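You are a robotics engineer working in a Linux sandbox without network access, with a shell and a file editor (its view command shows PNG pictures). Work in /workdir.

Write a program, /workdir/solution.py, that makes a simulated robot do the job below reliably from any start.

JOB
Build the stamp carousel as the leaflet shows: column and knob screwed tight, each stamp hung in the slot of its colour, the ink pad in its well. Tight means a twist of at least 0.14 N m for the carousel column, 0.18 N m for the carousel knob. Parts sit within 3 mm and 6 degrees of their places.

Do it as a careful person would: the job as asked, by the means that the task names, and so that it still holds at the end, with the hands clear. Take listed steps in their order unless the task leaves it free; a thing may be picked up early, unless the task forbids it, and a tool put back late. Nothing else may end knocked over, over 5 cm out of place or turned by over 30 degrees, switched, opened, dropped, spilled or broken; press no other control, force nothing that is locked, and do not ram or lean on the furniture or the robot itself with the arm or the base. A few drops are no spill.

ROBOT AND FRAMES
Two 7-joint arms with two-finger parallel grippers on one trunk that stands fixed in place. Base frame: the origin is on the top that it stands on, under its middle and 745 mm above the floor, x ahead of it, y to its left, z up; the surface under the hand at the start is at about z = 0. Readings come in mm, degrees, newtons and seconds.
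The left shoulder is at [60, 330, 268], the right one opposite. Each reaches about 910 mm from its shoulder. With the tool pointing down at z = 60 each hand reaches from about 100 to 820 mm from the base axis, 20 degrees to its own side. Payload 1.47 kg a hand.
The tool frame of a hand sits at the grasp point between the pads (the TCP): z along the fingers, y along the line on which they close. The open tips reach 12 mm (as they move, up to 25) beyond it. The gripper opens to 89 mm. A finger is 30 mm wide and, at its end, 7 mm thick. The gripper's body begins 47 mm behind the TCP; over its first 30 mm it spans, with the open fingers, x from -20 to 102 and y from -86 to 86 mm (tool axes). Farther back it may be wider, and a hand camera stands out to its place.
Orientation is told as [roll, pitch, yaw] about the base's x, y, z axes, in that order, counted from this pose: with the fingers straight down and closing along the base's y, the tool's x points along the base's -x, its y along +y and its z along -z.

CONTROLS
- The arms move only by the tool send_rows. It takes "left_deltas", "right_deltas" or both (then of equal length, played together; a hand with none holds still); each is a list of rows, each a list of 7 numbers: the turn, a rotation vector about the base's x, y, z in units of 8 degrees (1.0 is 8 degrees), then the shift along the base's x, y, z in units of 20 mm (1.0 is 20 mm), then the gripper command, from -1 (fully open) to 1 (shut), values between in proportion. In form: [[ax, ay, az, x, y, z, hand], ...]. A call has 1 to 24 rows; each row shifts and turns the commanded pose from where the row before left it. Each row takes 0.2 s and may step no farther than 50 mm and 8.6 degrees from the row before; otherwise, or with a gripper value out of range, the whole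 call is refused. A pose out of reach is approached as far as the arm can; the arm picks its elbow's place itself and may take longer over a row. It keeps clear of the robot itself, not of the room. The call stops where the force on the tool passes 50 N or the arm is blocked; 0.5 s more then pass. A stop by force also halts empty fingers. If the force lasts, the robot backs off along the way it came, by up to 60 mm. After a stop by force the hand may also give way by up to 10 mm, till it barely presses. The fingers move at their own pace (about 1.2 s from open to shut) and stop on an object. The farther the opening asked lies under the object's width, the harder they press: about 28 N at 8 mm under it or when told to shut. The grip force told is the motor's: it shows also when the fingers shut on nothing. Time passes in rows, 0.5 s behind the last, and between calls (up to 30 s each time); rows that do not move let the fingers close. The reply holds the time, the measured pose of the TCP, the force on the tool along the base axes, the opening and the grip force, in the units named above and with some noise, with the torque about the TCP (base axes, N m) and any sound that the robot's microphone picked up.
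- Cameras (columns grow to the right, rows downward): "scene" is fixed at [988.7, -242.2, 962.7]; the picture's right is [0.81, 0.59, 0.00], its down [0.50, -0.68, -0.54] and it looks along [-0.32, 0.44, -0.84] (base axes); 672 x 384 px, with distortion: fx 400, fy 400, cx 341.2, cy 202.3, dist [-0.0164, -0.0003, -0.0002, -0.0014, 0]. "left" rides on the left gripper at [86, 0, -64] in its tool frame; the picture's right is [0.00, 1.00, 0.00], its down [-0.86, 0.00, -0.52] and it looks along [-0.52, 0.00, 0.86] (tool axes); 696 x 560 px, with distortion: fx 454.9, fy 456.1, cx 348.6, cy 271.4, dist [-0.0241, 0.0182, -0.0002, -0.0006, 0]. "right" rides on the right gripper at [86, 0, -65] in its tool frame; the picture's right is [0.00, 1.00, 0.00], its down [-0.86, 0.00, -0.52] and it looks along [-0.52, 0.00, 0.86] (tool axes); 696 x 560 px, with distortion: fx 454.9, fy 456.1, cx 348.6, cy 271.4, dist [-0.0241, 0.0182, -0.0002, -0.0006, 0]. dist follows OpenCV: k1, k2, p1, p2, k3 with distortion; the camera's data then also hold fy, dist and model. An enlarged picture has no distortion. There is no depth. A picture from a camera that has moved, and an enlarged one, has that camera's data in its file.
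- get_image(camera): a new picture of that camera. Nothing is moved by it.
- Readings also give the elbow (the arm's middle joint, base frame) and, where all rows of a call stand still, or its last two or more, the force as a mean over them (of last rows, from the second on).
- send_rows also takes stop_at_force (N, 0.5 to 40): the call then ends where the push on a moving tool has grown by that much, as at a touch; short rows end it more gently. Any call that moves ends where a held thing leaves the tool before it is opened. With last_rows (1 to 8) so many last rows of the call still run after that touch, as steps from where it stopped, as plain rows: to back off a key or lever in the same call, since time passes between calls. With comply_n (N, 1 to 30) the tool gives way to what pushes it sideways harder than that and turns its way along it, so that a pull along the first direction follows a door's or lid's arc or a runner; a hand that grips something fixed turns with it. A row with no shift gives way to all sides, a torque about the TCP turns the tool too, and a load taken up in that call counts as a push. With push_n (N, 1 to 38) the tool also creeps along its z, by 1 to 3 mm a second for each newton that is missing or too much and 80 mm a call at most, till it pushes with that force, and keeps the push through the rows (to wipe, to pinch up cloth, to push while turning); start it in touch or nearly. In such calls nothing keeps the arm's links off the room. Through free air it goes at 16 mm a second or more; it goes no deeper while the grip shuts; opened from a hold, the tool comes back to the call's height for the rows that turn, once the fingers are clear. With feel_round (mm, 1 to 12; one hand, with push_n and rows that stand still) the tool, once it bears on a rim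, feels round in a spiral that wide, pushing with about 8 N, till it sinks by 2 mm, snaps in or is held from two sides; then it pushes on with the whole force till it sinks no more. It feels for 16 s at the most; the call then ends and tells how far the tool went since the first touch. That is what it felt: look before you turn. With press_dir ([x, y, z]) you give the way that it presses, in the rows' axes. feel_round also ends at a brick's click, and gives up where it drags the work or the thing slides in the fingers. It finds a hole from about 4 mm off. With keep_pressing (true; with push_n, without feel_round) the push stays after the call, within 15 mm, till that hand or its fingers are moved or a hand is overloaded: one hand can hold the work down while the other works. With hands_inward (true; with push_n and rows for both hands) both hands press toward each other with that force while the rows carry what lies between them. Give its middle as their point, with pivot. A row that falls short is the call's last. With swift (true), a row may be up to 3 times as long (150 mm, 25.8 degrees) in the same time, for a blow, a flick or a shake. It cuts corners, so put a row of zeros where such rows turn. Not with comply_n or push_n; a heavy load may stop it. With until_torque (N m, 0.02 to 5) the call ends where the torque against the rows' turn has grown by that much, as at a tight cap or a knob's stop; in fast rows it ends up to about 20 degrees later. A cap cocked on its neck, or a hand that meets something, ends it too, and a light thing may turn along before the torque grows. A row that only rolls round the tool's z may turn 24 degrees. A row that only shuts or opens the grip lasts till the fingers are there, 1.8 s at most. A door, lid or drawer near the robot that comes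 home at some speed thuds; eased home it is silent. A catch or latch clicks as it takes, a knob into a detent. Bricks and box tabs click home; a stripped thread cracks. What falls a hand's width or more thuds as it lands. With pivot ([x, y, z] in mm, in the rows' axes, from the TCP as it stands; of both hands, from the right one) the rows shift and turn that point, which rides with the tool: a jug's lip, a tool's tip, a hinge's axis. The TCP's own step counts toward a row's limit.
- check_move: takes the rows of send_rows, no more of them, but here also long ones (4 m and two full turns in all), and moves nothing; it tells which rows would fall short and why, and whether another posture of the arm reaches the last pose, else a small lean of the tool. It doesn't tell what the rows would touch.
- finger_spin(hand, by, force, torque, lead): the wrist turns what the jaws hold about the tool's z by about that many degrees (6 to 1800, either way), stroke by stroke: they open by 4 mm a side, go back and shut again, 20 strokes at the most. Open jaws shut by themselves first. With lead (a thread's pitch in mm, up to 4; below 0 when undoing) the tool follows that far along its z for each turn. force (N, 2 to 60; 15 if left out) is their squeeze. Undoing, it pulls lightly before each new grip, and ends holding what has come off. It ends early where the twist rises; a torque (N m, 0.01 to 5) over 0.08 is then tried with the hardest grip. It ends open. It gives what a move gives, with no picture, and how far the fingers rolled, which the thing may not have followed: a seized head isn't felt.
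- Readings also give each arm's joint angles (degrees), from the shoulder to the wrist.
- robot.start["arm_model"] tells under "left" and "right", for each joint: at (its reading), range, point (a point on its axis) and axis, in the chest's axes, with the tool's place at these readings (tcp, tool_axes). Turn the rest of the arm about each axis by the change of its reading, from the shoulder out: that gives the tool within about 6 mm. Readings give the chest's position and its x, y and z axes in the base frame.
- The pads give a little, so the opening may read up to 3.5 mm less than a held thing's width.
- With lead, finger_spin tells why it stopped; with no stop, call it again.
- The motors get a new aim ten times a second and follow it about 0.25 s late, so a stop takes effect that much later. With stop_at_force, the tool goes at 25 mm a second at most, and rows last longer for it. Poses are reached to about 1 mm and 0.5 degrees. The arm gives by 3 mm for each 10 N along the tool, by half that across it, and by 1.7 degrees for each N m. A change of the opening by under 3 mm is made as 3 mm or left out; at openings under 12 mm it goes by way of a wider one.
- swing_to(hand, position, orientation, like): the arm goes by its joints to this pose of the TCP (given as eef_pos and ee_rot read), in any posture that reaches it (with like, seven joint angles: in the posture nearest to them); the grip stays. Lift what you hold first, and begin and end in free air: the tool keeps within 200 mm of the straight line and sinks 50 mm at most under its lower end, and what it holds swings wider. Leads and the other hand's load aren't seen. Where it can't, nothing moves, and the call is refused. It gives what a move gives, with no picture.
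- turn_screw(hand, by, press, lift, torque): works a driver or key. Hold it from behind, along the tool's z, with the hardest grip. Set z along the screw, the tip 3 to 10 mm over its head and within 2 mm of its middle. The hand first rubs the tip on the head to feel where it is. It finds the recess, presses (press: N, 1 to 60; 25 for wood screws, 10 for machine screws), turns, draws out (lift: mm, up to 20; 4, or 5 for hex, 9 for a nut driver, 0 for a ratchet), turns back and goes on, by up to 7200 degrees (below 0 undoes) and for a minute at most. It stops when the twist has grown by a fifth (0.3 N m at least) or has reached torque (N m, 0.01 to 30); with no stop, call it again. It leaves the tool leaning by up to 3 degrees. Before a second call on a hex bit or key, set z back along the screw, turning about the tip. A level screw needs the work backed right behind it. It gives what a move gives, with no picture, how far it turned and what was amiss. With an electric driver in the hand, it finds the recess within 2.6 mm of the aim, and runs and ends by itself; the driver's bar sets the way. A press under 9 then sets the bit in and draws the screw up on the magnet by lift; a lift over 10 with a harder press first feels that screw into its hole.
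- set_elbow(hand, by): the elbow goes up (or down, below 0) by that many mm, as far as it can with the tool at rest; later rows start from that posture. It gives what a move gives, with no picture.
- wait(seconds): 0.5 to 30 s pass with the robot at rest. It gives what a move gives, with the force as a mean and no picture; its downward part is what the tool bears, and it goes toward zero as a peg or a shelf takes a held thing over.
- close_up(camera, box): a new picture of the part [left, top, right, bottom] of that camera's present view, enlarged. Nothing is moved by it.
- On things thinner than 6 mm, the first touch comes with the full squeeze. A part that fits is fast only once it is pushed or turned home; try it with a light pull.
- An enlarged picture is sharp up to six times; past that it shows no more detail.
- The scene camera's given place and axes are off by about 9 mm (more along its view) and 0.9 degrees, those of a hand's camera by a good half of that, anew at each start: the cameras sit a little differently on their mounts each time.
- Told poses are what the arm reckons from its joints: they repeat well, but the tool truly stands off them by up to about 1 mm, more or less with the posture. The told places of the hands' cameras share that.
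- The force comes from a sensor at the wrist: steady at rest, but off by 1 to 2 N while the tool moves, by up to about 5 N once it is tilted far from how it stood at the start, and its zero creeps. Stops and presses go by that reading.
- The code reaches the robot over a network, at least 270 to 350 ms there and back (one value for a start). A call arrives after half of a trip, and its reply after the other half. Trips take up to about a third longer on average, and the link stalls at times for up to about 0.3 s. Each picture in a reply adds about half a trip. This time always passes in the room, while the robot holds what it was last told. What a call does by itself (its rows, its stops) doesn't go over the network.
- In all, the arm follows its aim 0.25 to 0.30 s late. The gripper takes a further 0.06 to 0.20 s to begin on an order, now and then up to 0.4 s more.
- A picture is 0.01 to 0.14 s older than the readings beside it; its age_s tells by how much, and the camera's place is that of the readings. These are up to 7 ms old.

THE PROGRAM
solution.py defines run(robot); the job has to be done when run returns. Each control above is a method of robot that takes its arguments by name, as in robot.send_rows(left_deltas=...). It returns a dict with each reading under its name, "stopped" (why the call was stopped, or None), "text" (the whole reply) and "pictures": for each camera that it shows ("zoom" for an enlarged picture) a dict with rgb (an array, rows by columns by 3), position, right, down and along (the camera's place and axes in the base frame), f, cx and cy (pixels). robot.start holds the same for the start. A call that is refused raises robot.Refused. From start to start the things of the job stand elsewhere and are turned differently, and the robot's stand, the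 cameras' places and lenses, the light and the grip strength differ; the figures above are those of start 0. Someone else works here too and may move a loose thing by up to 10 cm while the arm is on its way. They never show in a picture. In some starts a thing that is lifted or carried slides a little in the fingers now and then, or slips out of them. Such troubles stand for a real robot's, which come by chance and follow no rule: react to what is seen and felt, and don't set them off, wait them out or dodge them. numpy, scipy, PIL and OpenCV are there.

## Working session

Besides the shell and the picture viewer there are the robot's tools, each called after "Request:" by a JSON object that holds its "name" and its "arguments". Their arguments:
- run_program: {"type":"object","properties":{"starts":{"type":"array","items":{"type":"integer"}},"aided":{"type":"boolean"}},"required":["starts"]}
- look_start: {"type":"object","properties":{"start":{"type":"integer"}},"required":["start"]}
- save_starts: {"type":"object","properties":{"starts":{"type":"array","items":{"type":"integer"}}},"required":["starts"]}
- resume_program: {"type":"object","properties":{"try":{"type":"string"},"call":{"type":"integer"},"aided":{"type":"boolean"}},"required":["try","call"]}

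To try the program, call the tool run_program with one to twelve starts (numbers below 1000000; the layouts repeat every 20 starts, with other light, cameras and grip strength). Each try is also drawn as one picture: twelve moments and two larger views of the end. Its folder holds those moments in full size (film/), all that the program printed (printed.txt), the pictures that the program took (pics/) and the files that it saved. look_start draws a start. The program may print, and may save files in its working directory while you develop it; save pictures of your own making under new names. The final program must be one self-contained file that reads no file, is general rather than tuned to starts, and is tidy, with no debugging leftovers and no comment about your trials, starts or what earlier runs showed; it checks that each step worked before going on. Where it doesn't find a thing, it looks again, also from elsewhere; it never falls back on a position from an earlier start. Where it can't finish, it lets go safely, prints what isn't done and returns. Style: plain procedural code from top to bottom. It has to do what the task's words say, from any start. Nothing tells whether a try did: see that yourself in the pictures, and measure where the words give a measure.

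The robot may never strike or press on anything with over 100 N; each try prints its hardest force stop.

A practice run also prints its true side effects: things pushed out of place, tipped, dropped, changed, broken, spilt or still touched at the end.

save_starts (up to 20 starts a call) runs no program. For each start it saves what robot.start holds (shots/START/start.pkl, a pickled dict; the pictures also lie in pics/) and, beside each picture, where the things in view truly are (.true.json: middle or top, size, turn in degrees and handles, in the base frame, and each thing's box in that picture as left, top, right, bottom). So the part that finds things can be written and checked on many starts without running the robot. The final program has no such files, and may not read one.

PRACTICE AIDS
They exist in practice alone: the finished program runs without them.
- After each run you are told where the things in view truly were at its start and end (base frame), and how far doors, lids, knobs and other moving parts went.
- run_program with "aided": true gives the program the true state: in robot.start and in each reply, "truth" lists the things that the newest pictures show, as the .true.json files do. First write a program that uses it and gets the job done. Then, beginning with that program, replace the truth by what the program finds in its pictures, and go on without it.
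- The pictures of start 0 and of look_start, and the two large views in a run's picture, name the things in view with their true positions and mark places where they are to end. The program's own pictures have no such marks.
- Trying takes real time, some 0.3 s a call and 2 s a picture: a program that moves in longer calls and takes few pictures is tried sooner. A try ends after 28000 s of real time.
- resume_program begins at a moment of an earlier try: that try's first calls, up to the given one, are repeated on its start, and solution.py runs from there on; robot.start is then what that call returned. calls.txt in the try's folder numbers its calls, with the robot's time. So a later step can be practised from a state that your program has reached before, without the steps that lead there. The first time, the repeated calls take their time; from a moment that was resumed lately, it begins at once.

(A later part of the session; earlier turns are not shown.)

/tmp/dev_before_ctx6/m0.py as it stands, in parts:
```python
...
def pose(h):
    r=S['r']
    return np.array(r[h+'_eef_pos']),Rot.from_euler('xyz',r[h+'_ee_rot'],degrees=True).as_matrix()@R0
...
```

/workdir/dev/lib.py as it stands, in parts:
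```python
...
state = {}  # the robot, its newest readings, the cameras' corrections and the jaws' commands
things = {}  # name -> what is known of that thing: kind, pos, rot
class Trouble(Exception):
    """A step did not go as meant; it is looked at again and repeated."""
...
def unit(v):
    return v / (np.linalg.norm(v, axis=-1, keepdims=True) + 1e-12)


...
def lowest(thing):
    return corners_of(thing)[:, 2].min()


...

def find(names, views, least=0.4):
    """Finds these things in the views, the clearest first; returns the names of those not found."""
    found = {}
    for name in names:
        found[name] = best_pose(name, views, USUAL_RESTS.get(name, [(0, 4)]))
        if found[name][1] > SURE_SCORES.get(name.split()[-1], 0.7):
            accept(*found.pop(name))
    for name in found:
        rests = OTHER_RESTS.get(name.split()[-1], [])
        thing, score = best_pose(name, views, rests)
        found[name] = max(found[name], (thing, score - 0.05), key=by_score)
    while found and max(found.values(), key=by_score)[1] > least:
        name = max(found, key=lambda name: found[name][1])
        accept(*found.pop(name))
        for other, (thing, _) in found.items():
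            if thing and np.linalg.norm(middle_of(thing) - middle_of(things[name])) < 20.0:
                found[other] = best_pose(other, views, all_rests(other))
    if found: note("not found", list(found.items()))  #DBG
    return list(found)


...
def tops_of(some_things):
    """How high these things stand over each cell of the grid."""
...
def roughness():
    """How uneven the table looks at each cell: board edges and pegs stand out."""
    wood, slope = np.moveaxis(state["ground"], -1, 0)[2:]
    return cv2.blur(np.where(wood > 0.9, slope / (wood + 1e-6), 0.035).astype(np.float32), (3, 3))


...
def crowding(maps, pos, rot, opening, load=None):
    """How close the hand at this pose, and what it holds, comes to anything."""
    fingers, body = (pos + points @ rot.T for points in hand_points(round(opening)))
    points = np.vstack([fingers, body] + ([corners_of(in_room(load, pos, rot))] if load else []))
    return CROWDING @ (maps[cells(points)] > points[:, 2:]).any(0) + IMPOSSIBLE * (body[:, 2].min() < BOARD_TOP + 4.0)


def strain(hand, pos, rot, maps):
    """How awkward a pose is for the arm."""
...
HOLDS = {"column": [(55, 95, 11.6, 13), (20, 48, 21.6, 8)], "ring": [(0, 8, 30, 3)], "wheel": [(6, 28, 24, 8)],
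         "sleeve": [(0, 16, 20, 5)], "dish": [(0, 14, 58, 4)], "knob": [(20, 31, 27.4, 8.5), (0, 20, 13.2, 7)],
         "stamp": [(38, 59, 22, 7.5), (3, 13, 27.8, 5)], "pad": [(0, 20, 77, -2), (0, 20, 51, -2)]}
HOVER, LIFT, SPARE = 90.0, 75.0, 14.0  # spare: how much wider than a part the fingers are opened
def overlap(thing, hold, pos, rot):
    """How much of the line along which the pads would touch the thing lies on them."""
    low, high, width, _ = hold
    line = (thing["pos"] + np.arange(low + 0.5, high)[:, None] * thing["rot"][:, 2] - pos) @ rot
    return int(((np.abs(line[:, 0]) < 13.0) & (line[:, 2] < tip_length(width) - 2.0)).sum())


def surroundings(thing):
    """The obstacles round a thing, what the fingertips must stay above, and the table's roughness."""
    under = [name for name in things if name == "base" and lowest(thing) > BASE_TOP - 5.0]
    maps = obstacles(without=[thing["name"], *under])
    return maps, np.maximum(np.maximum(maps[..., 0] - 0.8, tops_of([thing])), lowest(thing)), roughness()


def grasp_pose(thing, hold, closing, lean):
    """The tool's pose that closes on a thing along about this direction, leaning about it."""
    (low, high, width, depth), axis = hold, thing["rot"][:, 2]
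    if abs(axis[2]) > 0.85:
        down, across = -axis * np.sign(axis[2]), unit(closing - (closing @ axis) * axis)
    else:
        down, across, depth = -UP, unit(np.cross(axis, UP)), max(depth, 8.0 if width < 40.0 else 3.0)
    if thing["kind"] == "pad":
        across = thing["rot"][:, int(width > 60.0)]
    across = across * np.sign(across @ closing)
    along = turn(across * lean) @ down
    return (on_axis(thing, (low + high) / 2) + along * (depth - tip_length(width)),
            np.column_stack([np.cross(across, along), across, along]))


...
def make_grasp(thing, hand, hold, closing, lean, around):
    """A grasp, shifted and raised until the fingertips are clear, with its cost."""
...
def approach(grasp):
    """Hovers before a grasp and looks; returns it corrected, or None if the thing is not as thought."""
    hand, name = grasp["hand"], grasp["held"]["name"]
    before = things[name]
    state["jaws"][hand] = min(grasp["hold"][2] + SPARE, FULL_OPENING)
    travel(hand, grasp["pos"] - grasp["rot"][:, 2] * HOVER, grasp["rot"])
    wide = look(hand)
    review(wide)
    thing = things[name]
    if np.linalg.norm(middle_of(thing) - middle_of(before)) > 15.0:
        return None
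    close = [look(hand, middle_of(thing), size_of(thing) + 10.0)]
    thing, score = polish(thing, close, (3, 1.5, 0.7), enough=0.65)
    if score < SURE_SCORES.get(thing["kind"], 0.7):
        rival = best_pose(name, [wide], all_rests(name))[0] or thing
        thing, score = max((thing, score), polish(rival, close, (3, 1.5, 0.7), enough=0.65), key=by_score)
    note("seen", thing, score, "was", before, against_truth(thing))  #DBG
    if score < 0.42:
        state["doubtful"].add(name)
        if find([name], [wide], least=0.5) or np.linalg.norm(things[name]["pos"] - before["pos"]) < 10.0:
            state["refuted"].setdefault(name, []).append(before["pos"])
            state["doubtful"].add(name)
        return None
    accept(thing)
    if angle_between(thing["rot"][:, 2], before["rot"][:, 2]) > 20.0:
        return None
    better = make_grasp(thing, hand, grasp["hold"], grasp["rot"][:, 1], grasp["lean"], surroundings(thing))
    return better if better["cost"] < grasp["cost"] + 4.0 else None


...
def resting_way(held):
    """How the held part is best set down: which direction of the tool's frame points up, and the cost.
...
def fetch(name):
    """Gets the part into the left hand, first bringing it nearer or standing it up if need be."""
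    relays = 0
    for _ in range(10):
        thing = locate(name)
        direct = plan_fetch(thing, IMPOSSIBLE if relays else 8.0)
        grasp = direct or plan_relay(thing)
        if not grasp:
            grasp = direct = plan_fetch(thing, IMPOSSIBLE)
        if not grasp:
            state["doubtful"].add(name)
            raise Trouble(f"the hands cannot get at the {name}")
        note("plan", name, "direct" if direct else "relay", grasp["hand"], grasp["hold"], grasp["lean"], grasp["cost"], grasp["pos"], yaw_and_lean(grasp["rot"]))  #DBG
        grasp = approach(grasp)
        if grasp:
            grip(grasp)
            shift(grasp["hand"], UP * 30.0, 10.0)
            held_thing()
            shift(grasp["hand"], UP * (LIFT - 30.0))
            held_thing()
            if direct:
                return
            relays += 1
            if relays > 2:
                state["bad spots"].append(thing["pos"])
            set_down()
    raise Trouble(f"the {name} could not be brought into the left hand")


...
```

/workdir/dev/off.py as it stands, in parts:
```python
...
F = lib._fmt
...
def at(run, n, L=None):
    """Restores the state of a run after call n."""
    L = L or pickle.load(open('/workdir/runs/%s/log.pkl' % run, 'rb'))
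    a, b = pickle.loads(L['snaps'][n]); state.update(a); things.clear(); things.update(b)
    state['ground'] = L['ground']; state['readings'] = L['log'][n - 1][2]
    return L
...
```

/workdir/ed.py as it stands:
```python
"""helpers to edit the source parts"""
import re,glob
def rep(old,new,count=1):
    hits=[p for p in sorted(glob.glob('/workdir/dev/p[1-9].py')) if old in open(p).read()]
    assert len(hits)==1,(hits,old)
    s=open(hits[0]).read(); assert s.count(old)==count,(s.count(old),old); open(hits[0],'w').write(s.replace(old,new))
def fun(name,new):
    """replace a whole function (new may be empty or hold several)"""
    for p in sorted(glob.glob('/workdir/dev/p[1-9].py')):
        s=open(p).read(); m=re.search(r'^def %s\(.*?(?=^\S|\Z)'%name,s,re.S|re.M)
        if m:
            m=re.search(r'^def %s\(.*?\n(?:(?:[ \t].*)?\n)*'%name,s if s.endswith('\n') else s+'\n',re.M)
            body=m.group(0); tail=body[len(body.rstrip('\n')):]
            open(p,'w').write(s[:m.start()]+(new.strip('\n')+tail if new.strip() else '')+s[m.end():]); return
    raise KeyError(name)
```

```bash
cd /workdir && cat dev/p9.py; cat dev/off.py; cat build.sh; cat dev/wrap.py
```

```text
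# ---------------------------------------------------------------- the job

def recover(keep=None):
    """After a trouble: gets the hand clear, and sets down what it holds, unless that is to be kept."""
    held = state["held"]
    if held:
        set_jaws(held["hand"], 0.0)
        if reading(held["hand"], "opening") < held["hold"][2] - 5.0:
            fallen = in_room(held, *tool_pose(held["hand"]))
            things[held["name"]] = new_thing(held["name"], fallen["pos"] - UP * lowest(fallen), fallen["rot"])
            state["doubtful"].add(held["name"])
            state["held"] = held = None
        elif held["kind"] == "stamp":
            leave_slot()
    for hand in state["at work"]:
        if not held and reading(hand, "opening") > 5.0:
            set_jaws(hand, max(reading(hand, "opening") + 8.0, state["jaws"][hand]))
        pos, rot = tool_pose(hand)
        heights = [height for height in range(0, 160, 10) if posture(hand, pos + UP * height, rot)]
        shift(hand, UP * min(max(heights, default=0.0), max(240.0 - pos[2], 0.0)), 12.0)
    if held and (held["name"] != keep or held["tries"] != 1 or "base" in state["doubtful"]):
        set_down()


def put_in_place(name):
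    """Fetches a part, puts it in its place and checks that it is there."""
    if not state["held"]:
        if name in state["tried"] and is_in_place(name, False):
            return
        state["tried"].discard(name)
        state["placed"].discard(name)
        fetch(name)
    state["held"]["tries"] += 1
    (hang if name in STAMPS else lower_into_place)(name)
    if not is_in_place(name, True):
        state["doubtful"].add(name)
        raise Trouble(f"the {name} is not seen in its place")


def do_step(name):
    """Does one step of the leaflet, starting it over after a trouble; tells whether it is done."""
    for attempt in range(6):
        try:
            if attempt or state["held"]:
                recover(keep=name)
            locate("base")
            if name in STAMPS and (attempt or "wheel" in state["doubtful"]):
                find_slots()
            put_in_place(name)
            state["placed"].add(name)
            if name in THREADS:
                screw_tight(name)
            return True
        except Trouble as trouble:
            note("TROUBLE", trouble)  #DBG
            print(f"{name}: {trouble}")
    state["placed"].discard(name)
    return False


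def ease_of(name):
    """Stamps that stand upright and near come first: that clears room for the others."""
    thing = things.get(name)
    return np.linalg.norm(thing["pos"] - SHOULDER["left"]) + 10.0 * tilt_of(thing) if thing else np.inf


def inspect():
    """Looks at the carousel from three sides; a stamp or pad that is not seen in place is not done."""
    find_slots()
    unseen = state["placed"] - set(STACK)
    for roll in (0.0, 120.0, -120.0):
        if unseen:
            view = look_from("left", *viewpoint("left", place_of("wheel")["pos"], roll, 190.0))
            unseen = {name for name in unseen if not seen_in_place(name, view)}
    state["placed"] -= unseen


def build():
    survey()
    if not all(do_step(name) for name in STACK):
        return
    state["doubtful"].add("wheel")  # tightening the knob may have turned it
    for last_round in (False, True):
        for name in (*sorted(STAMPS, key=ease_of), "pad"):
            if name not in state["placed"]:
                do_step(name)
        if state["held"]:
            recover()
        if not last_round:
            inspect()


def withdraw():
    """Sets down whatever is still held, and takes the hands clear."""
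    try:
        if state["held"]:
            recover()
    except Trouble:
        if state["held"]:
            feel_along(state["held"]["hand"], -UP * lowest(held_thing()))
            let_go()
    for hand in list(state["at work"]):
        park(hand)


def begin(robot):
    things.clear()
    state.update({
        "robot": robot, "readings": robot.start, "gain": {}, "held": None,
        "jaws": dict.fromkeys(SHOULDER, FULL_OPENING), "mount": {hand: np.zeros(6) for hand in SHOULDER},
        "ground": np.zeros((*GRID.shape[:2], 4), np.float32), "at work": set(SHOULDER),
        "placed": set(), "tried": set(), "doubtful": set(), "refuted": {}, "failed": {}, "bad spots": []})


def run(robot):
    begin(robot)
    for stage in (build, withdraw):
        try:
            stage()
        except Trouble as trouble:
            print(f"Stopped: {trouble}")
    missing = [name for name in (*STACK, *STAMPS, "pad") if name not in state["placed"]]
    print(f"Not done: {', '.join(missing)}." if missing else "The carousel is built.")
"""Offline helpers: replay pictures of a run into views."""
import sys, pickle, glob, os, json, numpy as np, cv2
sys.path.insert(0, '/workdir/dev')
import lib
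from lib import *
from PIL import Image
class FakeRobot:
    start = {'time': 0}
    class Refused(Exception): pass
begin(FakeRobot)
def load_run(d, only=None):
    L = pickle.load(open(d + '/log.pkl', 'rb'))
    state.update(gain={}, mount={'left': np.zeros(6), 'right': np.zeros(6)}, truth={}, log=[])
    views = []; T = {}
    files = [f for f in sorted(glob.glob(d + '/pics/*.png'), key=lambda f: int(os.path.basename(f).split('_')[0])) if not os.path.basename(f).startswith('000')]
    for i, (name, k, rd, tr, pics) in enumerate(L['log']):
        if tr: 
            for t in tr: T.setdefault(t['name'], t)
        if name in ('get_image', 'close_up'):
            for c, p in pics.items():
                f = files.pop(0); assert f.endswith(c + '.png'), (f, c)
                if only is not None and (i + 1) not in only and k['camera'] in state['gain']: continue
                state['readings'] = rd
                v = make_view(k['camera'], dict(p, rgb=np.array(Image.open(f).convert('RGB'))))
                v['n'] = i + 1; v['zoom'] = c == 'zoom'; v['truth'] = {t['name']: t for t in tr or []}
                views.append(v)
    return L, views, T
KIND = {'carousel base': 'base', 'column': 'column', 'ring': 'ring', 'wheel': 'wheel', 'sleeve': 'sleeve', 'dish': 'dish', 'knob': 'knob', 'office': 'stamp', 'pad tin': 'pad'}
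def short(name):
    k = next(v for a, v in KIND.items() if a in name)
    return name.split()[0] + ' stamp' if k == 'stamp' else k
def true_thing(t):
    k = next(v for a, v in KIND.items() if a in t['name'])
    R = turn(UP * t['yaw'])
    if t['tilt'] > 150: R = turn([180, 0, 0])
    return new_thing(short(t['name']), np.array(t['centre']) - R[:, 2] * t['size'][2] / 2, R)
def draw(view, ths, crop=None, scale=1.0, blockers=()):
    im = np.clip(view['rgb'] / GRADES, 0, 255).astype(np.uint8)
    im = (255 * (im / 255.) ** 0.8).astype(np.uint8)
    o = np.zeros(2)
    if crop is not None:
        c = project(view, crop[0]); r = crop[1] / pixel_size(view, crop[0]); scale = crop[2] / (2 * r); o = c - r
        M = np.array([[scale, 0, -o[0] * scale], [0, scale, -o[1] * scale]]); im = cv2.warpAffine(im, M, (crop[2], crop[2]), flags=cv2.INTER_CUBIC)
    elif scale != 1:
        M = np.array([[scale, 0, 0], [0, scale, 0.]]); im = cv2.warpAffine(im, M, (int(im.shape[1] * scale), int(im.shape[0] * scale)), flags=cv2.INTER_CUBIC)
    for th in ths:
        p, d = visible_edges(th, view, 1.5, blockers); p = th['pos'] + p @ th['rot'].T
        for q in (project(view, p) - o) * scale:
            if 0 <= q[0] < im.shape[1] - 1 and 0 <= q[1] < im.shape[0] - 1: im[int(round(q[1])), int(round(q[0]))] = (0, 255, 255)
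    return im
def sheet(ims, f, cols=4):
    h = max(i.shape[0] for i in ims); w = max(i.shape[1] for i in ims); rows = (len(ims) + cols - 1) // cols
    S = np.zeros((rows * h, cols * w, 3), np.uint8)
    for k, i in enumerate(ims): S[k // cols * h:k // cols * h + i.shape[0], k % cols * w:k % cols * w + i.shape[1]] = i
    Image.fromarray(S).save(f)
F = lib._fmt

LAY = pickle.load(open('/workdir/dev/layouts.pkl', 'rb'))
NAMES = ['base', 'wheel', 'pad'] + [c + ' stamp' for c in COLOURS] + ['knob', 'ring', 'sleeve', 'dish', 'column']
def err(th, t):
    c = th['pos'] + th['rot'][:, 2] * t['size'][2] / 2 if th['kind'] != 'stamp' else on_axis(th, 30)
    if th['kind'] == 'base': c = on_axis(th, 16)
    return c - t['centre'], tilt_of(th) - t['tilt']
MOUNT = pickle.load(open('/workdir/dev/mount008.pkl', 'rb'))
def wide(s):
    f = '/tmp/w%d.pkl' % s
    if not os.path.exists(f):
        L, V, T = load_run('/workdir/runs/008_start%d' % s); V = [v for v in V if not v['zoom']]
        for v in V: v['rgb'] = v['rgb'].astype(np.float16)
        pickle.dump(V, open(f, 'wb'))
    V = pickle.load(open(f, 'rb'))
    for v in V: v['rgb'] = v['rgb'].astype(np.float32)
    state['mount'] = MOUNT[s]; things.clear()
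    return V
def u8(x): return (255 * (np.clip(x, 0, 255) / 255.) ** 0.8).astype(np.uint8)
def at(run, n, L=None):
    """Restores the state of a run after call n."""
    L = L or pickle.load(open('/workdir/runs/%s/log.pkl' % run, 'rb'))
    a, b = pickle.loads(L['snaps'][n]); state.update(a); things.clear(); things.update(b)
    state['ground'] = L['ground']; state['readings'] = L['log'][n - 1][2]
    return L
def hsv_of(v): return cv2.cvtColor(cv2.GaussianBlur(v['rgb'].astype(np.float32) / GRADES, (0, 0), 0.8), cv2.COLOR_RGB2HSV)
#!/bin/bash
cd /workdir
if [ "$1" = final ]; then cat dev/p[1-9].py | grep -v '#DBG' > solution.py
else cat dev/p[1-9].py $1 dev/wrap.py > solution.py; fi
cat dev/p[1-9].py dev/wrap.py > dev/lib.py
python3 -c "import ast;ast.parse(open('/workdir/solution.py').read())"

# ---- development wrapper
import time as _time, pickle as _pickle, traceback as _tb, base64 as _b64
_out = [None]
def _fmt(a):
    if isinstance(a, (float, np.floating)): return '%.2f' % a
    if isinstance(a, np.ndarray): return '[' + ' '.join('%.1f' % x for x in a.ravel()) + ']'
    if isinstance(a, (list, tuple)): return '[' + ' '.join(_fmt(x) for x in a) + ']'
    if isinstance(a, dict) and 'kind' in a: return '<%s %s t%.1f>%.0f y%.1f>' % (a['name'], _fmt(a['pos']), tilt_of(a), bearing(a['rot'][:, 2]), bearing(a['rot'][:, 0]))
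    return str(a)
def note(*a):
    s = '%d %.0fs ' % (state.get('ncall', 0), state['readings']['time'] if 'readings' in state else 0) + ' '.join(_fmt(x) for x in a)
    if _out[0]: _out[0].write(s + '\n')
    elif state.get('verbose'): print(s)
_order = order
_SKIP = ('robot', 'readings', 'log', 'snaps', 'truth', 'ground', 'grounds')
def restore():
    import zlib; a, b, g = _pickle.loads(zlib.decompress(_b64.b64decode(SNAP))); state.update(a); things.clear(); things.update(b)
    state['ground'] = np.dstack([cv2.resize(x.astype(np.float32), GRID.shape[1::-1], interpolation=cv2.INTER_NEAREST) for x in g])
def order(name, **k):
    state['snaps'].setdefault(state['ncall'], _pickle.dumps(({a: b for a, b in state.items() if a not in _SKIP}, things)))
    r = _order(name, **k); state['ncall'] = state.get('ncall', 0) + 1
    rd = state['readings']
    state['log'].append((name, k, {a: b for a, b in rd.items() if a not in ('pictures', 'truth')}, r.get('truth'),
                         {c: {a: b for a, b in p.items() if a != 'rgb'} for c, p in r.get('pictures', {}).items()}))
    if r.get('truth'): state['truth'].update({t['name']: t for t in r['truth']})
    ex = [l for l in r['text'].split('\n') if not l.startswith(('left_', 'right_', 'chest', 'time', 'left joints', 'right joints', 'taken', 'stops so', 'hardest')) and 'times; it has' not in l]
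    if ex: note('   >>', name, ' | '.join(ex)[:600])
    return r
def truth(n): return next(t for k, t in state['truth'].items() if n in k)
_run = run
def run(robot):
    _out[0] = open('out.txt', 'w', buffering=1); t = _time.time(); c = _time.process_time()
    state['log'] = []; state['ncall'] = 0; state['snaps'] = {}; state['truth'] = {x['name']: x for x in robot.start.get('truth') or []}
    try:
        if 'main' in globals(): begin(robot); main()
        else: _run(robot)
    except Exception:
        note('CRASH', _tb.format_exc()); print(_tb.format_exc()[-300:])
    note('real', _time.time() - t, 'cpu', _time.process_time() - c)
    state['snaps'].setdefault(state['ncall'], _pickle.dumps(({a: b for a, b in state.items() if a not in _SKIP}, things)))
    _pickle.dump({'snaps': state['snaps'], 'log': state['log'], 'mount': state.get('mount'), 'gain': state.get('gain'), 'things': things, 'ground': state.get('ground')}, open('log.pkl', 'wb'))
_TN = {'base': 'carousel base', 'pad': 'pad tin'}
def truth_of(n):
    k = _TN.get(n) or (n.split()[0] + ' office' if 'stamp' in n else n)
    t = next((t for a, t in state.get('truth', {}).items() if k in a), None)
    return '' if t is None else 'T%s y%s t%s' % (t['centre'], t['yaw'], t['tilt'])
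def against_truth(th):
    n = th['name']; k = _TN.get(n) or (n.split()[0] + ' office' if 'stamp' in n else n)
    t = next((t for a, t in state.get('truth', {}).items() if k in a), None)
    if t is None: return ''
    return 'E%s t%s y%s' % (_fmt(on_axis(th, t['size'][2] / 2) - t['centre']), t['tilt'], t['yaw'])
```

```bash
cd /workdir/dev && cat > t41.py <<'E'
from off import *
L=at('031_start251',603); th=things['pad']; print(F(th), th['rot'].round(2), lowest(th))
around=surroundings(th); maps,floor,rough=around
for hold in HOLDS['pad']:
  for sign in (1,-1):
    for lean in (0,-15,15,-25,25,-35,35,-45,45):
        closing=sign*th['rot'][:,int(hold[2]>60)]
        if abs(closing[2])>=0.6: continue
        g=make_grasp(th,'left',hold,closing,lean,around)
        p0,r0=grasp_pose(th,hold,closing,lean)
        print(hold,sign,lean,'cost %.1f'%g['cost'],'off',F(g['pos']-p0),'overlap',overlap(th,hold,g['pos'],g['rot']),'strain',F([strain('left',p,g['rot'],maps) for p in (g['pos'],g['pos']-g['rot'][:,2]*HOVER)]),'crowd %.1f'%crowding(maps,g['pos'],g['rot'],89), 'rest', resting_way(g['held'])[1])
print({n:F(t) for n,t in things.items() if np.linalg.norm(t['pos']-th['pos'])<150})
E
python3 t41.py
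```

```text
<pad [554.5 690.8 30.5] t80.4>-37 y-82.6> [[ 0.03  0.61  0.79]
 [-0.23  0.77 -0.59]
 [-0.97 -0.17  0.17]] -0.7262784182024866
(0, 20, 77, -2) 1 0 cost 102.8 off [0.0 0.0 32.1] overlap 0 strain [0.31 0.32] crowd 0.0 rest 6.428799101470696
(0, 20, 77, -2) 1 -15 cost 103.4 off [-5.7 4.1 33.5] overlap 0 strain [0.18 0.19] crowd 0.0 rest 12.209599700490225
(0, 20, 77, -2) 1 15 cost 103.4 off [0.0 0.0 33.6] overlap 0 strain [0.45 0.45] crowd 0.0 rest 4.628799101470692
(0, 20, 77, -2) 1 -25 cost 103.8 off [-5.8 3.9 34.1] overlap 0 strain [0.12 0.13] crowd 0.0 rest 12.609599700490225
(0, 20, 77, -2) 1 25 cost 103.8 off [5.1 -4.8 40.8] overlap 0 strain [0.53 0.52] crowd 0.0 rest 3.4287991014706876
(0, 20, 77, -2) 1 -35 cost 104.2 off [-6.0 3.7 37.5] overlap 0 strain [0.07 0.08] crowd 0.0 rest 13.009599700490226
(0, 20, 77, -2) 1 35 cost 104.2 off [4.9 -5.0 40.6] overlap 0 strain [1.49 2.35] crowd 0.0 rest 1.809599700490226
(0, 20, 77, -2) 1 -45 cost 104.6 off [-6.1 3.4 39.0] overlap 0 strain [0.05 0.05] crowd 0.0 rest 13.409599700490226
(0, 20, 77, -2) 1 45 cost 104.6 off [4.7 -5.2 40.3] overlap 0 strain [3.03 100.00] crowd 0.0 rest 1.4095997004902256
(0, 20, 77, -2) -1 0 cost 102.8 off [0.0 0.0 32.1] overlap 0 strain [0.08 0.08] crowd 0.0 rest 6.428799101470696
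(0, 20, 77, -2) -1 -15 cost 103.4 off [0.0 0.0 33.6] overlap 0 strain [0.05 0.05] crowd 0.0 rest 4.628799101470692
(0, 20, 77, -2) -1 15 cost 103.4 off [-5.7 4.1 33.5] overlap 0 strain [0.16 0.15] crowd 0.0 rest 12.209599700490225
(0, 20, 77, -2) -1 -25 cost 103.8 off [5.1 -4.8 40.8] overlap 0 strain [0.03 0.04] crowd 0.0 rest 3.4287991014706876
(0, 20, 77, -2) -1 25 cost 103.8 off [-5.8 3.9 34.1] overlap 0 strain [0.24 0.23] crowd 0.0 rest 12.609599700490225
(0, 20, 77, -2) -1 -35 cost 104.2 off [4.9 -5.0 40.6] overlap 0 strain [0.92 1.83] crowd 0.0 rest 1.809599700490226
(0, 20, 77, -2) -1 35 cost 104.2 off [-6.0 3.7 37.5] overlap 0 strain [0.34 0.32] crowd 0.0 rest 13.009599700490226
(0, 20, 77, -2) -1 -45 cost 104.6 off [4.7 -5.2 40.3] overlap 0 strain [2.43 100.00] crowd 0.0 rest 1.4095997004902256
(0, 20, 77, -2) -1 45 cost 104.6 off [-6.1 3.4 39.0] overlap 0 strain [0.46 0.43] crowd 0.0 rest 13.409599700490226
{'pad': '<pad [554.5 690.8 30.5] t80.4>-37 y-82.6>'}
```

```bash
cd /workdir && python3 - <<'E'
from ed import *
rep('''        across = thing["rot"][:, int(width > 60.0)]
''','''        across = thing["rot"][:, int(width > 60.0)]
        down = unit(down - (down @ across) * across)
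''')
rep('''    return maps, np.maximum(np.maximum(maps[..., 0] - 0.8, tops_of([thing])), lowest(thing)), roughness()''',
'''    own_tops = tops_of([] if thing["kind"] == "pad" else [thing])
    return maps, np.maximum(np.maximum(maps[..., 0] - 0.8, own_tops), lowest(thing)), roughness()''')
rep('''        if not grasp:
            state["doubtful"].add(name)
            raise Trouble(f"the hands cannot get at the {name}")''','''        if not grasp:
            distrust(thing)
            raise Trouble(f"the hands cannot get at the {name}")''')
rep('''            state["refuted"].setdefault(name, []).append(before["pos"])
            state["doubtful"].add(name)
''','''            distrust(before)
''')
rep('''def find(names, views, least=0.4):''','''def distrust(thing):
    """Takes note that a thing is to be sought again, and rather elsewhere than at this pose."""
    state["refuted"].setdefault(thing["name"], []).append(thing["pos"])
    state["doubtful"].add(thing["name"])


def find(names, views, least=0.4):''')
E
./build.sh && cd dev && python3 t41.py | cut -c1-150 | head -12; cat t25.py; cat t15.py
```

```text
<pad [554.5 690.8 30.5] t80.4>-37 y-82.6> [[ 0.03  0.61  0.79]
 [-0.23  0.77 -0.59]
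 [-0.97 -0.17  0.17]] -0.7262784182024866
(0, 20, 77, -2) 1 0 cost 1.3 off [0.0 0.0 0.0] overlap 16 strain [0.58 0.31] crowd 0.0 rest 6.428799101470697
(0, 20, 77, -2) 1 -15 cost 1.5 off [0.0 0.0 0.0] overlap 20 strain [0.18 0.20] crowd 0.0 rest 12.209599700490227
(0, 20, 77, -2) 1 15 cost 101.3 off [0.0 0.0 0.0] overlap 12 strain [2.05 100.00] crowd 0.0 rest 4.628799101470692
(0, 20, 77, -2) 1 -25 cost 1.8 off [0.0 0.0 0.0] overlap 14 strain [0.12 0.13] crowd 0.0 rest 12.609599700490225
(0, 20, 77, -2) 1 25 cost 101.7 off [0.0 0.0 0.0] overlap 12 strain [100.00 100.00] crowd 0.0 rest 3.4287991014706876
(0, 20, 77, -2) 1 -35 cost 2.2 off [0.0 0.0 0.0] overlap 12 strain [0.08 0.09] crowd 0.0 rest 13.009599700490226
(0, 20, 77, -2) 1 35 cost 102.1 off [0.0 0.0 0.0] overlap 11 strain [100.00 100.00] crowd 0.0 rest 3.4569530832266477
(0, 20, 77, -2) 1 -45 cost 103.3 off [0.0 0.0 0.0] overlap 12 strain [0.33 0.06] crowd 100.0 rest 13.409599700490226
(0, 20, 77, -2) 1 45 cost 103.4 off [0.0 0.0 0.0] overlap 11 strain [100.00 100.00] crowd 0.0 rest 2.3671062900116286
from off import *
import time
for run in sys.argv[1:]:
    L,V,T=load_run('/workdir/runs/'+run, only=list(range(1,37))); V=[v for v in V if v['n']<37 and not v['zoom']][:13]
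    n=max(v['n'] for v in V if v['hand']=='right'); V=[v for v in V if v['n']<=n]; at(run,n-1,L); state['truth']=T; state['readings']=L['log'][n-1][2]
    out=[]; lib.note=lambda *a: out.append('%s %.2f %s'%(a[1]['name'][:3],a[2],a[3].split(' t')[0][1:])) if a[0]=='found' else out.append(F(a))
    t=time.time(); find([k for k in ('pad',*STAMPS,*STACK) if k not in things], V[5:]+V[1:5:2]); print(run,'%.0fs'%(time.time()-t),' '.join(out))
from off import *
import time
state['verbose']=0
for s in map(int,sys.argv[1:]):
    T,G=pickle.load(open('/workdir/dev/found%d.pkl'%s,'rb')); begin(FakeRobot); things.update(T); state['ground']=G
    out=[]
    for n in list(STACK)+sorted(STAMPS,key=ease_of)+['pad']:
        t0=time.time(); line=n[:4]+':'
        for k in range(4):
            g=plan_fetch(things[n],IMPOSSIBLE if k else 8.0)
            if g: line+=' D%d(%.1f+%.1f)'%(g['lean'],g['cost'],plan_placing(g['held'],place_of(n),obstacles_for(n))[1]); break
            g=plan_relay(things[n])
            if not g: line+=' FAIL'; break
            r=plan_rest(g['held'],things[n]['pos'],obstacles([n])); line+=' %s h%d l%d(%.1f)->%s t%d(%.1f)'%(g['hand'][0],HOLDS[things[n]['kind']].index(g['hold']),g['lean'],g['cost'],r['spot'][:2].astype(int),tilt_of(r['thing']),r['cost'])
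            th=r['thing']; things[n]=new_thing(n,th['pos']+UP*8,th['rot'])
        things[n]=place_of(n); state['placed'].add(n)
        if 'D0(0' not in line[:11] and 'D0(1' not in line[:11] and 'D0(2' not in line[:11]: out.append(line+(' [%.0fs]'%(time.time()-t0) if time.time()-t0>4 else ''))
    print(s,' | '.join(out),flush=True)
```

```bash
cd /workdir/dev && ls found*.pkl | tr '\n' ' '; nproc; (python3 t25.py 031_start102 031_start113 031_start117 031_start251 031_start214 > /tmp/a.txt 2>&1; python3 t25.py 031_start232 031_start220 031_start107 031_start236 031_start103 >> /tmp/a.txt 2>&1) & python3 t15.py $(ls found*.pkl | sed 's/found//;s/.pkl//' | head -8 | tr '\n' ' ') 2>&1 | cut -c1-600; wait; cut -c1-520 /tmp/a.txt
```

```text
found1.pkl found10.pkl found13.pkl found16.pkl found19.pkl found2.pkl found4.pkl found8.pkl 2
1 dish: D12(3.3+0.0) | knob: r h0 l15(0.6)->[544 -20] t0(5.4) D0(0.0+0.0) | red : D12(0.5+1.0) | blue: l h0 l0(2.5)->[512 628] t90(17.8) l h0 l45(3.3)->[544 644] t0(4.4) D0(0.0+0.8) | pink: l h0 l25(5.4)->[512 628] t90(19.6) l h0 l45(3.3)->[544 644] t0(4.4) D0(0.0+0.9)
10 dish: r h0 l15(3.6)->[600 -50] t0(7.9) D0(1.5+0.0) | knob: D12(1.6+0.0) | blue: l h0 l25(2.2)->[630 496] t0(4.5) D0(0.0+0.8) | yell: l h0 l0(5.7)->[628 492] t0(5.5) D0(0.0+0.8) | gree: l h1 l35(19.1)->[614 524] t90(22.1) l h0 l45(3.3)->[628 492] t0(4.5) D0(0.0+0.8) | teal: l h1 l15(5.1)->[612 488] t90(18.4) l h0 l45(3.1)->[628 492] t0(4.6) D0(0.0+0.9) | pad: l h1 l0(2.4)->[602 498] t0(4.7) D0(0.9+9.8)
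13 whee: D12(0.7+0.0) | dish: D20(4.9+0.1) | knob: r h1 l55(5.1)->[490 -60] t90(20.1) l h0 l55(4.8)->[482 -64] t0(4.9) D0(0.0+0.0) [5s] | purp: l h0 l0(5.5)->[554 588] t0(5.0) D0(0.0+0.9) | pink: l h1 l15(6.9)->[524 616] t90(18.7) l h0 l45(3.2)->[554 588] t0(4.4) D0(0.0+0.8)
16 dish: r h0 l0(1.9)->[582 -44] t0(5.8) D0(0.6+0.0) | knob: D20(2.2+0.1) | purp: D12(0.7+5.3) | teal: D12(1.1+1.7) | gree: l h0 l15(4.3)->[538 614] t90(18.7) l h0 l45(3.2)->[552 636] t0(4.4) D0(0.0+1.0) | oran: l h0 l15(4.9)->[538 614] t90(18.6) l h0 l45(3.2)->[552 636] t0(4.4) D0(0.0+0.8) | pink: l h1 l25(7.4)->[520 580] t90(20.1) l h0 l45(3.4)->[552 630] t0(4.5) D0(0.0+0.9)
19 dish: r h0 l0(2.0)->[526 -46] t0(3.8) D0(0.3+0.0) | knob: D20(2.1+0.0) | red : D12(1.9+0.9) | oran: D12(3.0+1.7)
2 slee: r h0 l0(1.9)->[534 -20] t0(4.1) D0(1.6+0.0) | dish: r h0 l15(4.0)->[578 124] t0(7.9) D0(0.8+0.0) | knob: D12(0.5+0.0) | oran: D-12(1.9+0.8) | pink: D20(2.0+1.1) | purp: l h0 l15(3.2)->[560 602] t90(19.4) l h0 l45(3.3)->[552 632] t0(5.4) D0(0.2+0.8) [5s] | yell: l h0 l15(4.7)->[614 608] t90(19.5) l h0 l45(3.0)->[622 588] t0(5.3) D0(0.0+0.8)
4 dish: D12(3.7+0.0) | knob: r h1 l55(6.2)->[534 -24] t90(19.6) l h0 l55(4.6)->[526 -24] t0(4.1) D0(0.0+0.0) [5s] | yell: D12(0.5+1.3) | blue: l h0 l15(3.8)->[526 598] t90(19.0) l h0 l45(3.4)->[528 646] t0(4.5) D0(0.0+0.8)
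8 slee: D0(4.6+0.0) | dish: D12(3.9+0.0) | knob: D20(2.4+0.0) | pink: l h0 l0(1.9)->[436 644] t90(18.0) l h0 l45(3.5)->[456 662] t0(5.0) D0(0.0+0.8) | purp: l h0 l15(3.9)->[436 634] t90(19.4) l h0 l45(3.6)->[460 650] t0(5.0) D0(0.0+0.8) [4s] | pad: l h0 l25(4.9)->[704 376] t0(7.6) D0(0.8+0.4)
031_start102 21s pad 1.02 [0.2 -0.5 1.4] gre 0.59 [0.4 -0.4 0.0] tea 0.63 [0.4 -0.5 0.0] blu 0.62 [0.5 -0.6 0.0] pin 0.86 [0.9 -0.1 0.0] red 0.73 [0.4 -0.4 0.0] ora 0.86 [0.6 -0.5 0.0] col 0.74 [0.1 0.1 0.5] rin 0.96 [0.6 -0.1 0.3] sle 0.87 [0.4 -0.9 0.0] dis 0.79 [0.6 -0.3 1.1] kno 1.02 [0.5 -0.3 0.0] yel 0.70 [0.8 -0.5 -0.0] pur 0.65 [0.0 -0.4 -0.0]
031_start113 30s pad 0.95 [-0.3 -0.8 0.0] yel 0.85 [0.4 -0.7 -0.0] gre 0.56 [0.5 -1.2 0.0] tea 0.53 [0.6 -1.2 -0.0] blu 0.59 [0.5 -1.1 0.0] red 0.70 [0.5 -0.9 0.0] ora 0.78 [0.4 -0.8 -0.0] col 0.74 [0.1 0.1 5.7] rin 0.75 [-0.1 0.4 5.5] dis 0.78 [0.5 -0.2 5.8] kno 0.67 [-0.9 -0.4 7.2] pur 0.67 [0.3 -0.2 -0.0] sle 0.67 [0.2 0.3 6.1] pin 0.66 [0.5 -1.5 -0.1]
031_start117 39s pad 1.06 [-0.9 -0.2 0.0] yel 0.83 [-0.5 -0.2 -0.0] tea 0.62 [0.0 0.3 0.0] blu 0.65 [-0.4 0.3 0.0] pur 0.70 [-0.1 0.3 0.0] pin 0.91 [-0.5 0.0 0.0] red 0.70 [-0.3 0.2 -0.0] ora 0.91 [-0.4 0.4 -0.0] col 0.65 [-0.1 -0.3 0.5] rin 0.94 [0.3 0.4 0.3] sle 0.81 [0.3 -0.1 0.0] dis 0.78 [0.9 -0.1 -0.0] kno 1.08 [0.5 0.2 0.0] gre 0.68 [-0.3 0.7 -0.1]
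031_start251 29s pad 1.01 [1.3 -0.0 0.2] yel 0.95 [1.2 0.2 0.0] gre 0.68 [1.0 0.5 -0.0] tea 0.72 [0.6 0.7 0.0] blu 0.72 [0.8 0.5 0.0] pur 0.67 [1.0 0.1 0.0] pin 0.85 [1.2 0.5 0.0] red 0.74 [0.9 0.3 0.0] col 0.79 [-0.2 0.3 0.5] rin 0.84 [0.2 0.1 2.1] sle 0.75 [0.2 -0.1 0.0] dis 0.84 [0.8 1.2 0.0] kno 0.87 [-0.0 0.4 2.0] ora 0.78 [1.2 -0.6 -0.1]
031_start214 28s pad 0.99 [0.7 0.8 0.0] yel 0.79 [1.0 0.6 -0.0] gre 0.58 [1.0 0.6 -0.0] tea 0.65 [0.8 0.4 -0.0] blu 0.68 [1.6 0.3 0.0] pur 0.63 [0.8 0.3 -0.0] pin 0.87 [1.3 0.3 0.0] red 0.69 [1.0 0.5 -0.0] col 0.68 [0.7 0.6 0.5] rin 0.93 [1.3 0.1 0.3] dis 0.73 [0.7 -0.2 0.0] kno 0.86 [1.0 -0.1 -0.0] ora 0.82 [1.6 0.3 -0.0] sle 0.61 [1.0 0.2 0.0]
031_start232 86s pad 0.84 [-0.3 0.3 1.8] gre 0.54 [-0.6 0.6 0.0] blu 0.53 [-0.3 0.9 0.0] pur 0.55 [-0.0 0.9 0.0] pin 0.67 [0.0 1.3 0.0] red 0.60 [-0.2 0.5 0.0] ora 0.69 [-0.4 0.5 0.0] col 0.80 [-0.1 0.5 0.5] rin 0.84 [0.2 0.2 0.3] kno 0.81 [-0.6 -0.1 -0.0] dis 0.68 [0.2 0.6 -0.0] yel 0.67 [-0.6 0.2 -0.1] sle 0.66 [0.1 0.6 -0.0] tea 0.49 [-0.2 0.8 0.0]
031_start220 24s pad 1.01 [-0.7 -0.3 1.4] yel 0.93 [-0.7 -0.3 0.0] gre 0.65 [-0.8 0.3 -0.0] blu 0.62 [-0.6 -0.1 -0.0] pur 0.66 [-0.7 0.0 0.0] pin 0.77 [-0.5 0.0 0.0] red 0.72 [-0.8 -0.3 0.0] ora 0.85 [-0.2 0.5 0.0] col 0.73 [0.3 0.1 0.5] rin 0.79 [1.1 -0.8 0.3] sle 0.85 [1.4 -1.4 0.0] dis 0.81 [0.4 -1.3 0.0] kno 0.76 [0.5 -2.0 0.0] tea 0.69 [-0.4 0.8 -0.0]
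031_start107 20s pad 1.06 [0.2 0.6 0.0] yel 0.84 [0.2 -0.1 -0.0] gre 0.67 [-0.3 0.0 -0.0] tea 0.62 [0.0 1.0 -0.0] blu 0.72 [0.2 0.6 0.0] pur 0.69 [0.1 1.1 -0.0] pin 0.95 [-0.1 1.1 -0.0] red 0.76 [0.5 0.7 -0.0] ora 0.83 [0.3 1.0 0.0] col 0.72 [0.5 0.1 0.5] rin 0.85 [0.5 0.3 0.3] sle 0.80 [0.3 0.1 0.0] dis 0.84 [0.1 0.3 0.4] kno 0.91 [0.5 0.3 0.0]
031_start236 59s pad 0.91 [0.3 0.8 1.9] yel 0.87 [-0.3 0.0 -0.0] tea 0.77 [0.4 -0.2 0.0] blu 0.74 [-0.2 0.9 0.0] pur 0.80 [-0.3 -0.2 0.0] red 0.79 [-0.3 0.4 0.0] col 0.69 [0.3 0.4 0.5] rin 0.90 [0.3 -0.0 0.3] sle 0.90 [0.1 0.4 0.0] dis 0.81 [-0.4 -0.1 0.4] kno 1.06 [0.3 -0.5 -0.0] ora 0.75 [-1.0 -0.5 -0.0] pin 0.73 [-0.5 0.1 -0.1] gre 0.66 [0.0 0.2 -0.0]
031_start103 32s pad 1.02 [-0.7 -0.2 1.8] yel 0.80 [-0.5 0.1 0.0] gre 0.60 [-0.3 0.3 -0.0] blu 0.68 [-0.6 -0.1 0.0] pur 0.62 [-0.6 -0.1 0.0] pin 0.80 [-0.6 0.2 0.0] red 0.76 [-0.5 -0.5 0.0] col 0.86 [-159.8 745.9 0.5] rin 0.87 [-0.2 1.1 0.3] sle 0.79 [-0.6 0.7 2.0] dis 0.81 [-0.0 -0.6 0.0] kno 0.85 [0.2 0.9 0.0] ora 0.73 [-0.8 0.1 -0.1] tea 0.62 [-0.8 -0.4 -0.1]
```

```bash
cd /workdir && grep -n -E "column" runs/031_start103/out.txt | head -12 | cut -c1-200; cat lg.sh sm.sh
```

```text
31:32 79s found <column [260.2 754.9 8.0] t0.0>29 y0.0> 0.86 E[-159.8 745.9 0.5] t0 y6.0
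38:32 79s plan column direct left [55 95 11.60 13] 0 0.00 [260.2 754.9 95.0] [-120.00 [0.0 -0.0 0.0]]
41:35 116s doubt <column [260.2 754.9 8.0] t0.0>29 y0.0> [<column [260.4 754.2 8.0] t0.0>59 y-0.0> 0.24] E[-159.8 745.9 0.5] t0 y6.0
42:35 116s not found [[column [None 0.00]]]
43:36 116s seen <column [260.4 754.1 8.0] t0.0>151 y0.0> 0.22 was <column [260.2 754.9 8.0] t0.0>29 y0.0> E[-159.6 745.1 0.5] t0 y6.0
44:36 116s not found [[column [None 0.00]]]
46:38 122s doubt <column [260.2 754.9 8.0] t0.0>29 y0.0> [<column [259.7 754.9 8.0] t0.0>-74 y-0.0> 0.24] E[-159.8 745.9 0.5] t0 y6.0
47:38 122s not found [[column [<column [493.8 588.9 8.0] t0.0>-0 y0.1> 0.34]]]
48:38 122s not found [[column [<column [493.8 588.9 8.0] t0.0>-0 y0.1> 0.34]]]
50:40 129s not found [[column [<column [355.8 637.7 8.0] t0.0>168 y0.1> 0.24]]]
51:40 129s not found [[column [<column [493.8 588.9 8.0] t0.0>-0 y0.1> 0.34]]]
53:42 138s not found [[column [<column [520.1 485.6 8.0] t0.0>-53 y0.2> 0.38]]]
#!/bin/bash
# lg.sh RUN from to [extra-exclude]
awk -v a=$2 -v b=$3 '$1+0>=a && $1+0<=b' runs/$1/out.txt | grep -v -E "  at |torque grew|changed by as much${4:+|$4}" | sed 's/ stamp//g' | cut -c1-${W:-210}
#!/bin/bash
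# sm.sh RUNNO : troubles and oddities of all starts of a run
for d in runs/$1_start*; do echo "== $(basename $d) $(tail -1 $d/out.txt | cut -c1-60)"; grep -E "TROUBLE|CRASH|leant|heard|Error|missed" $d/out.txt | sed 's/; the commanded pose is now the measured one//; s/ stamp//g; s/   >> send_rows//; s/stopped in row//' | cut -c1-110 | head -${2:-12}; done
```

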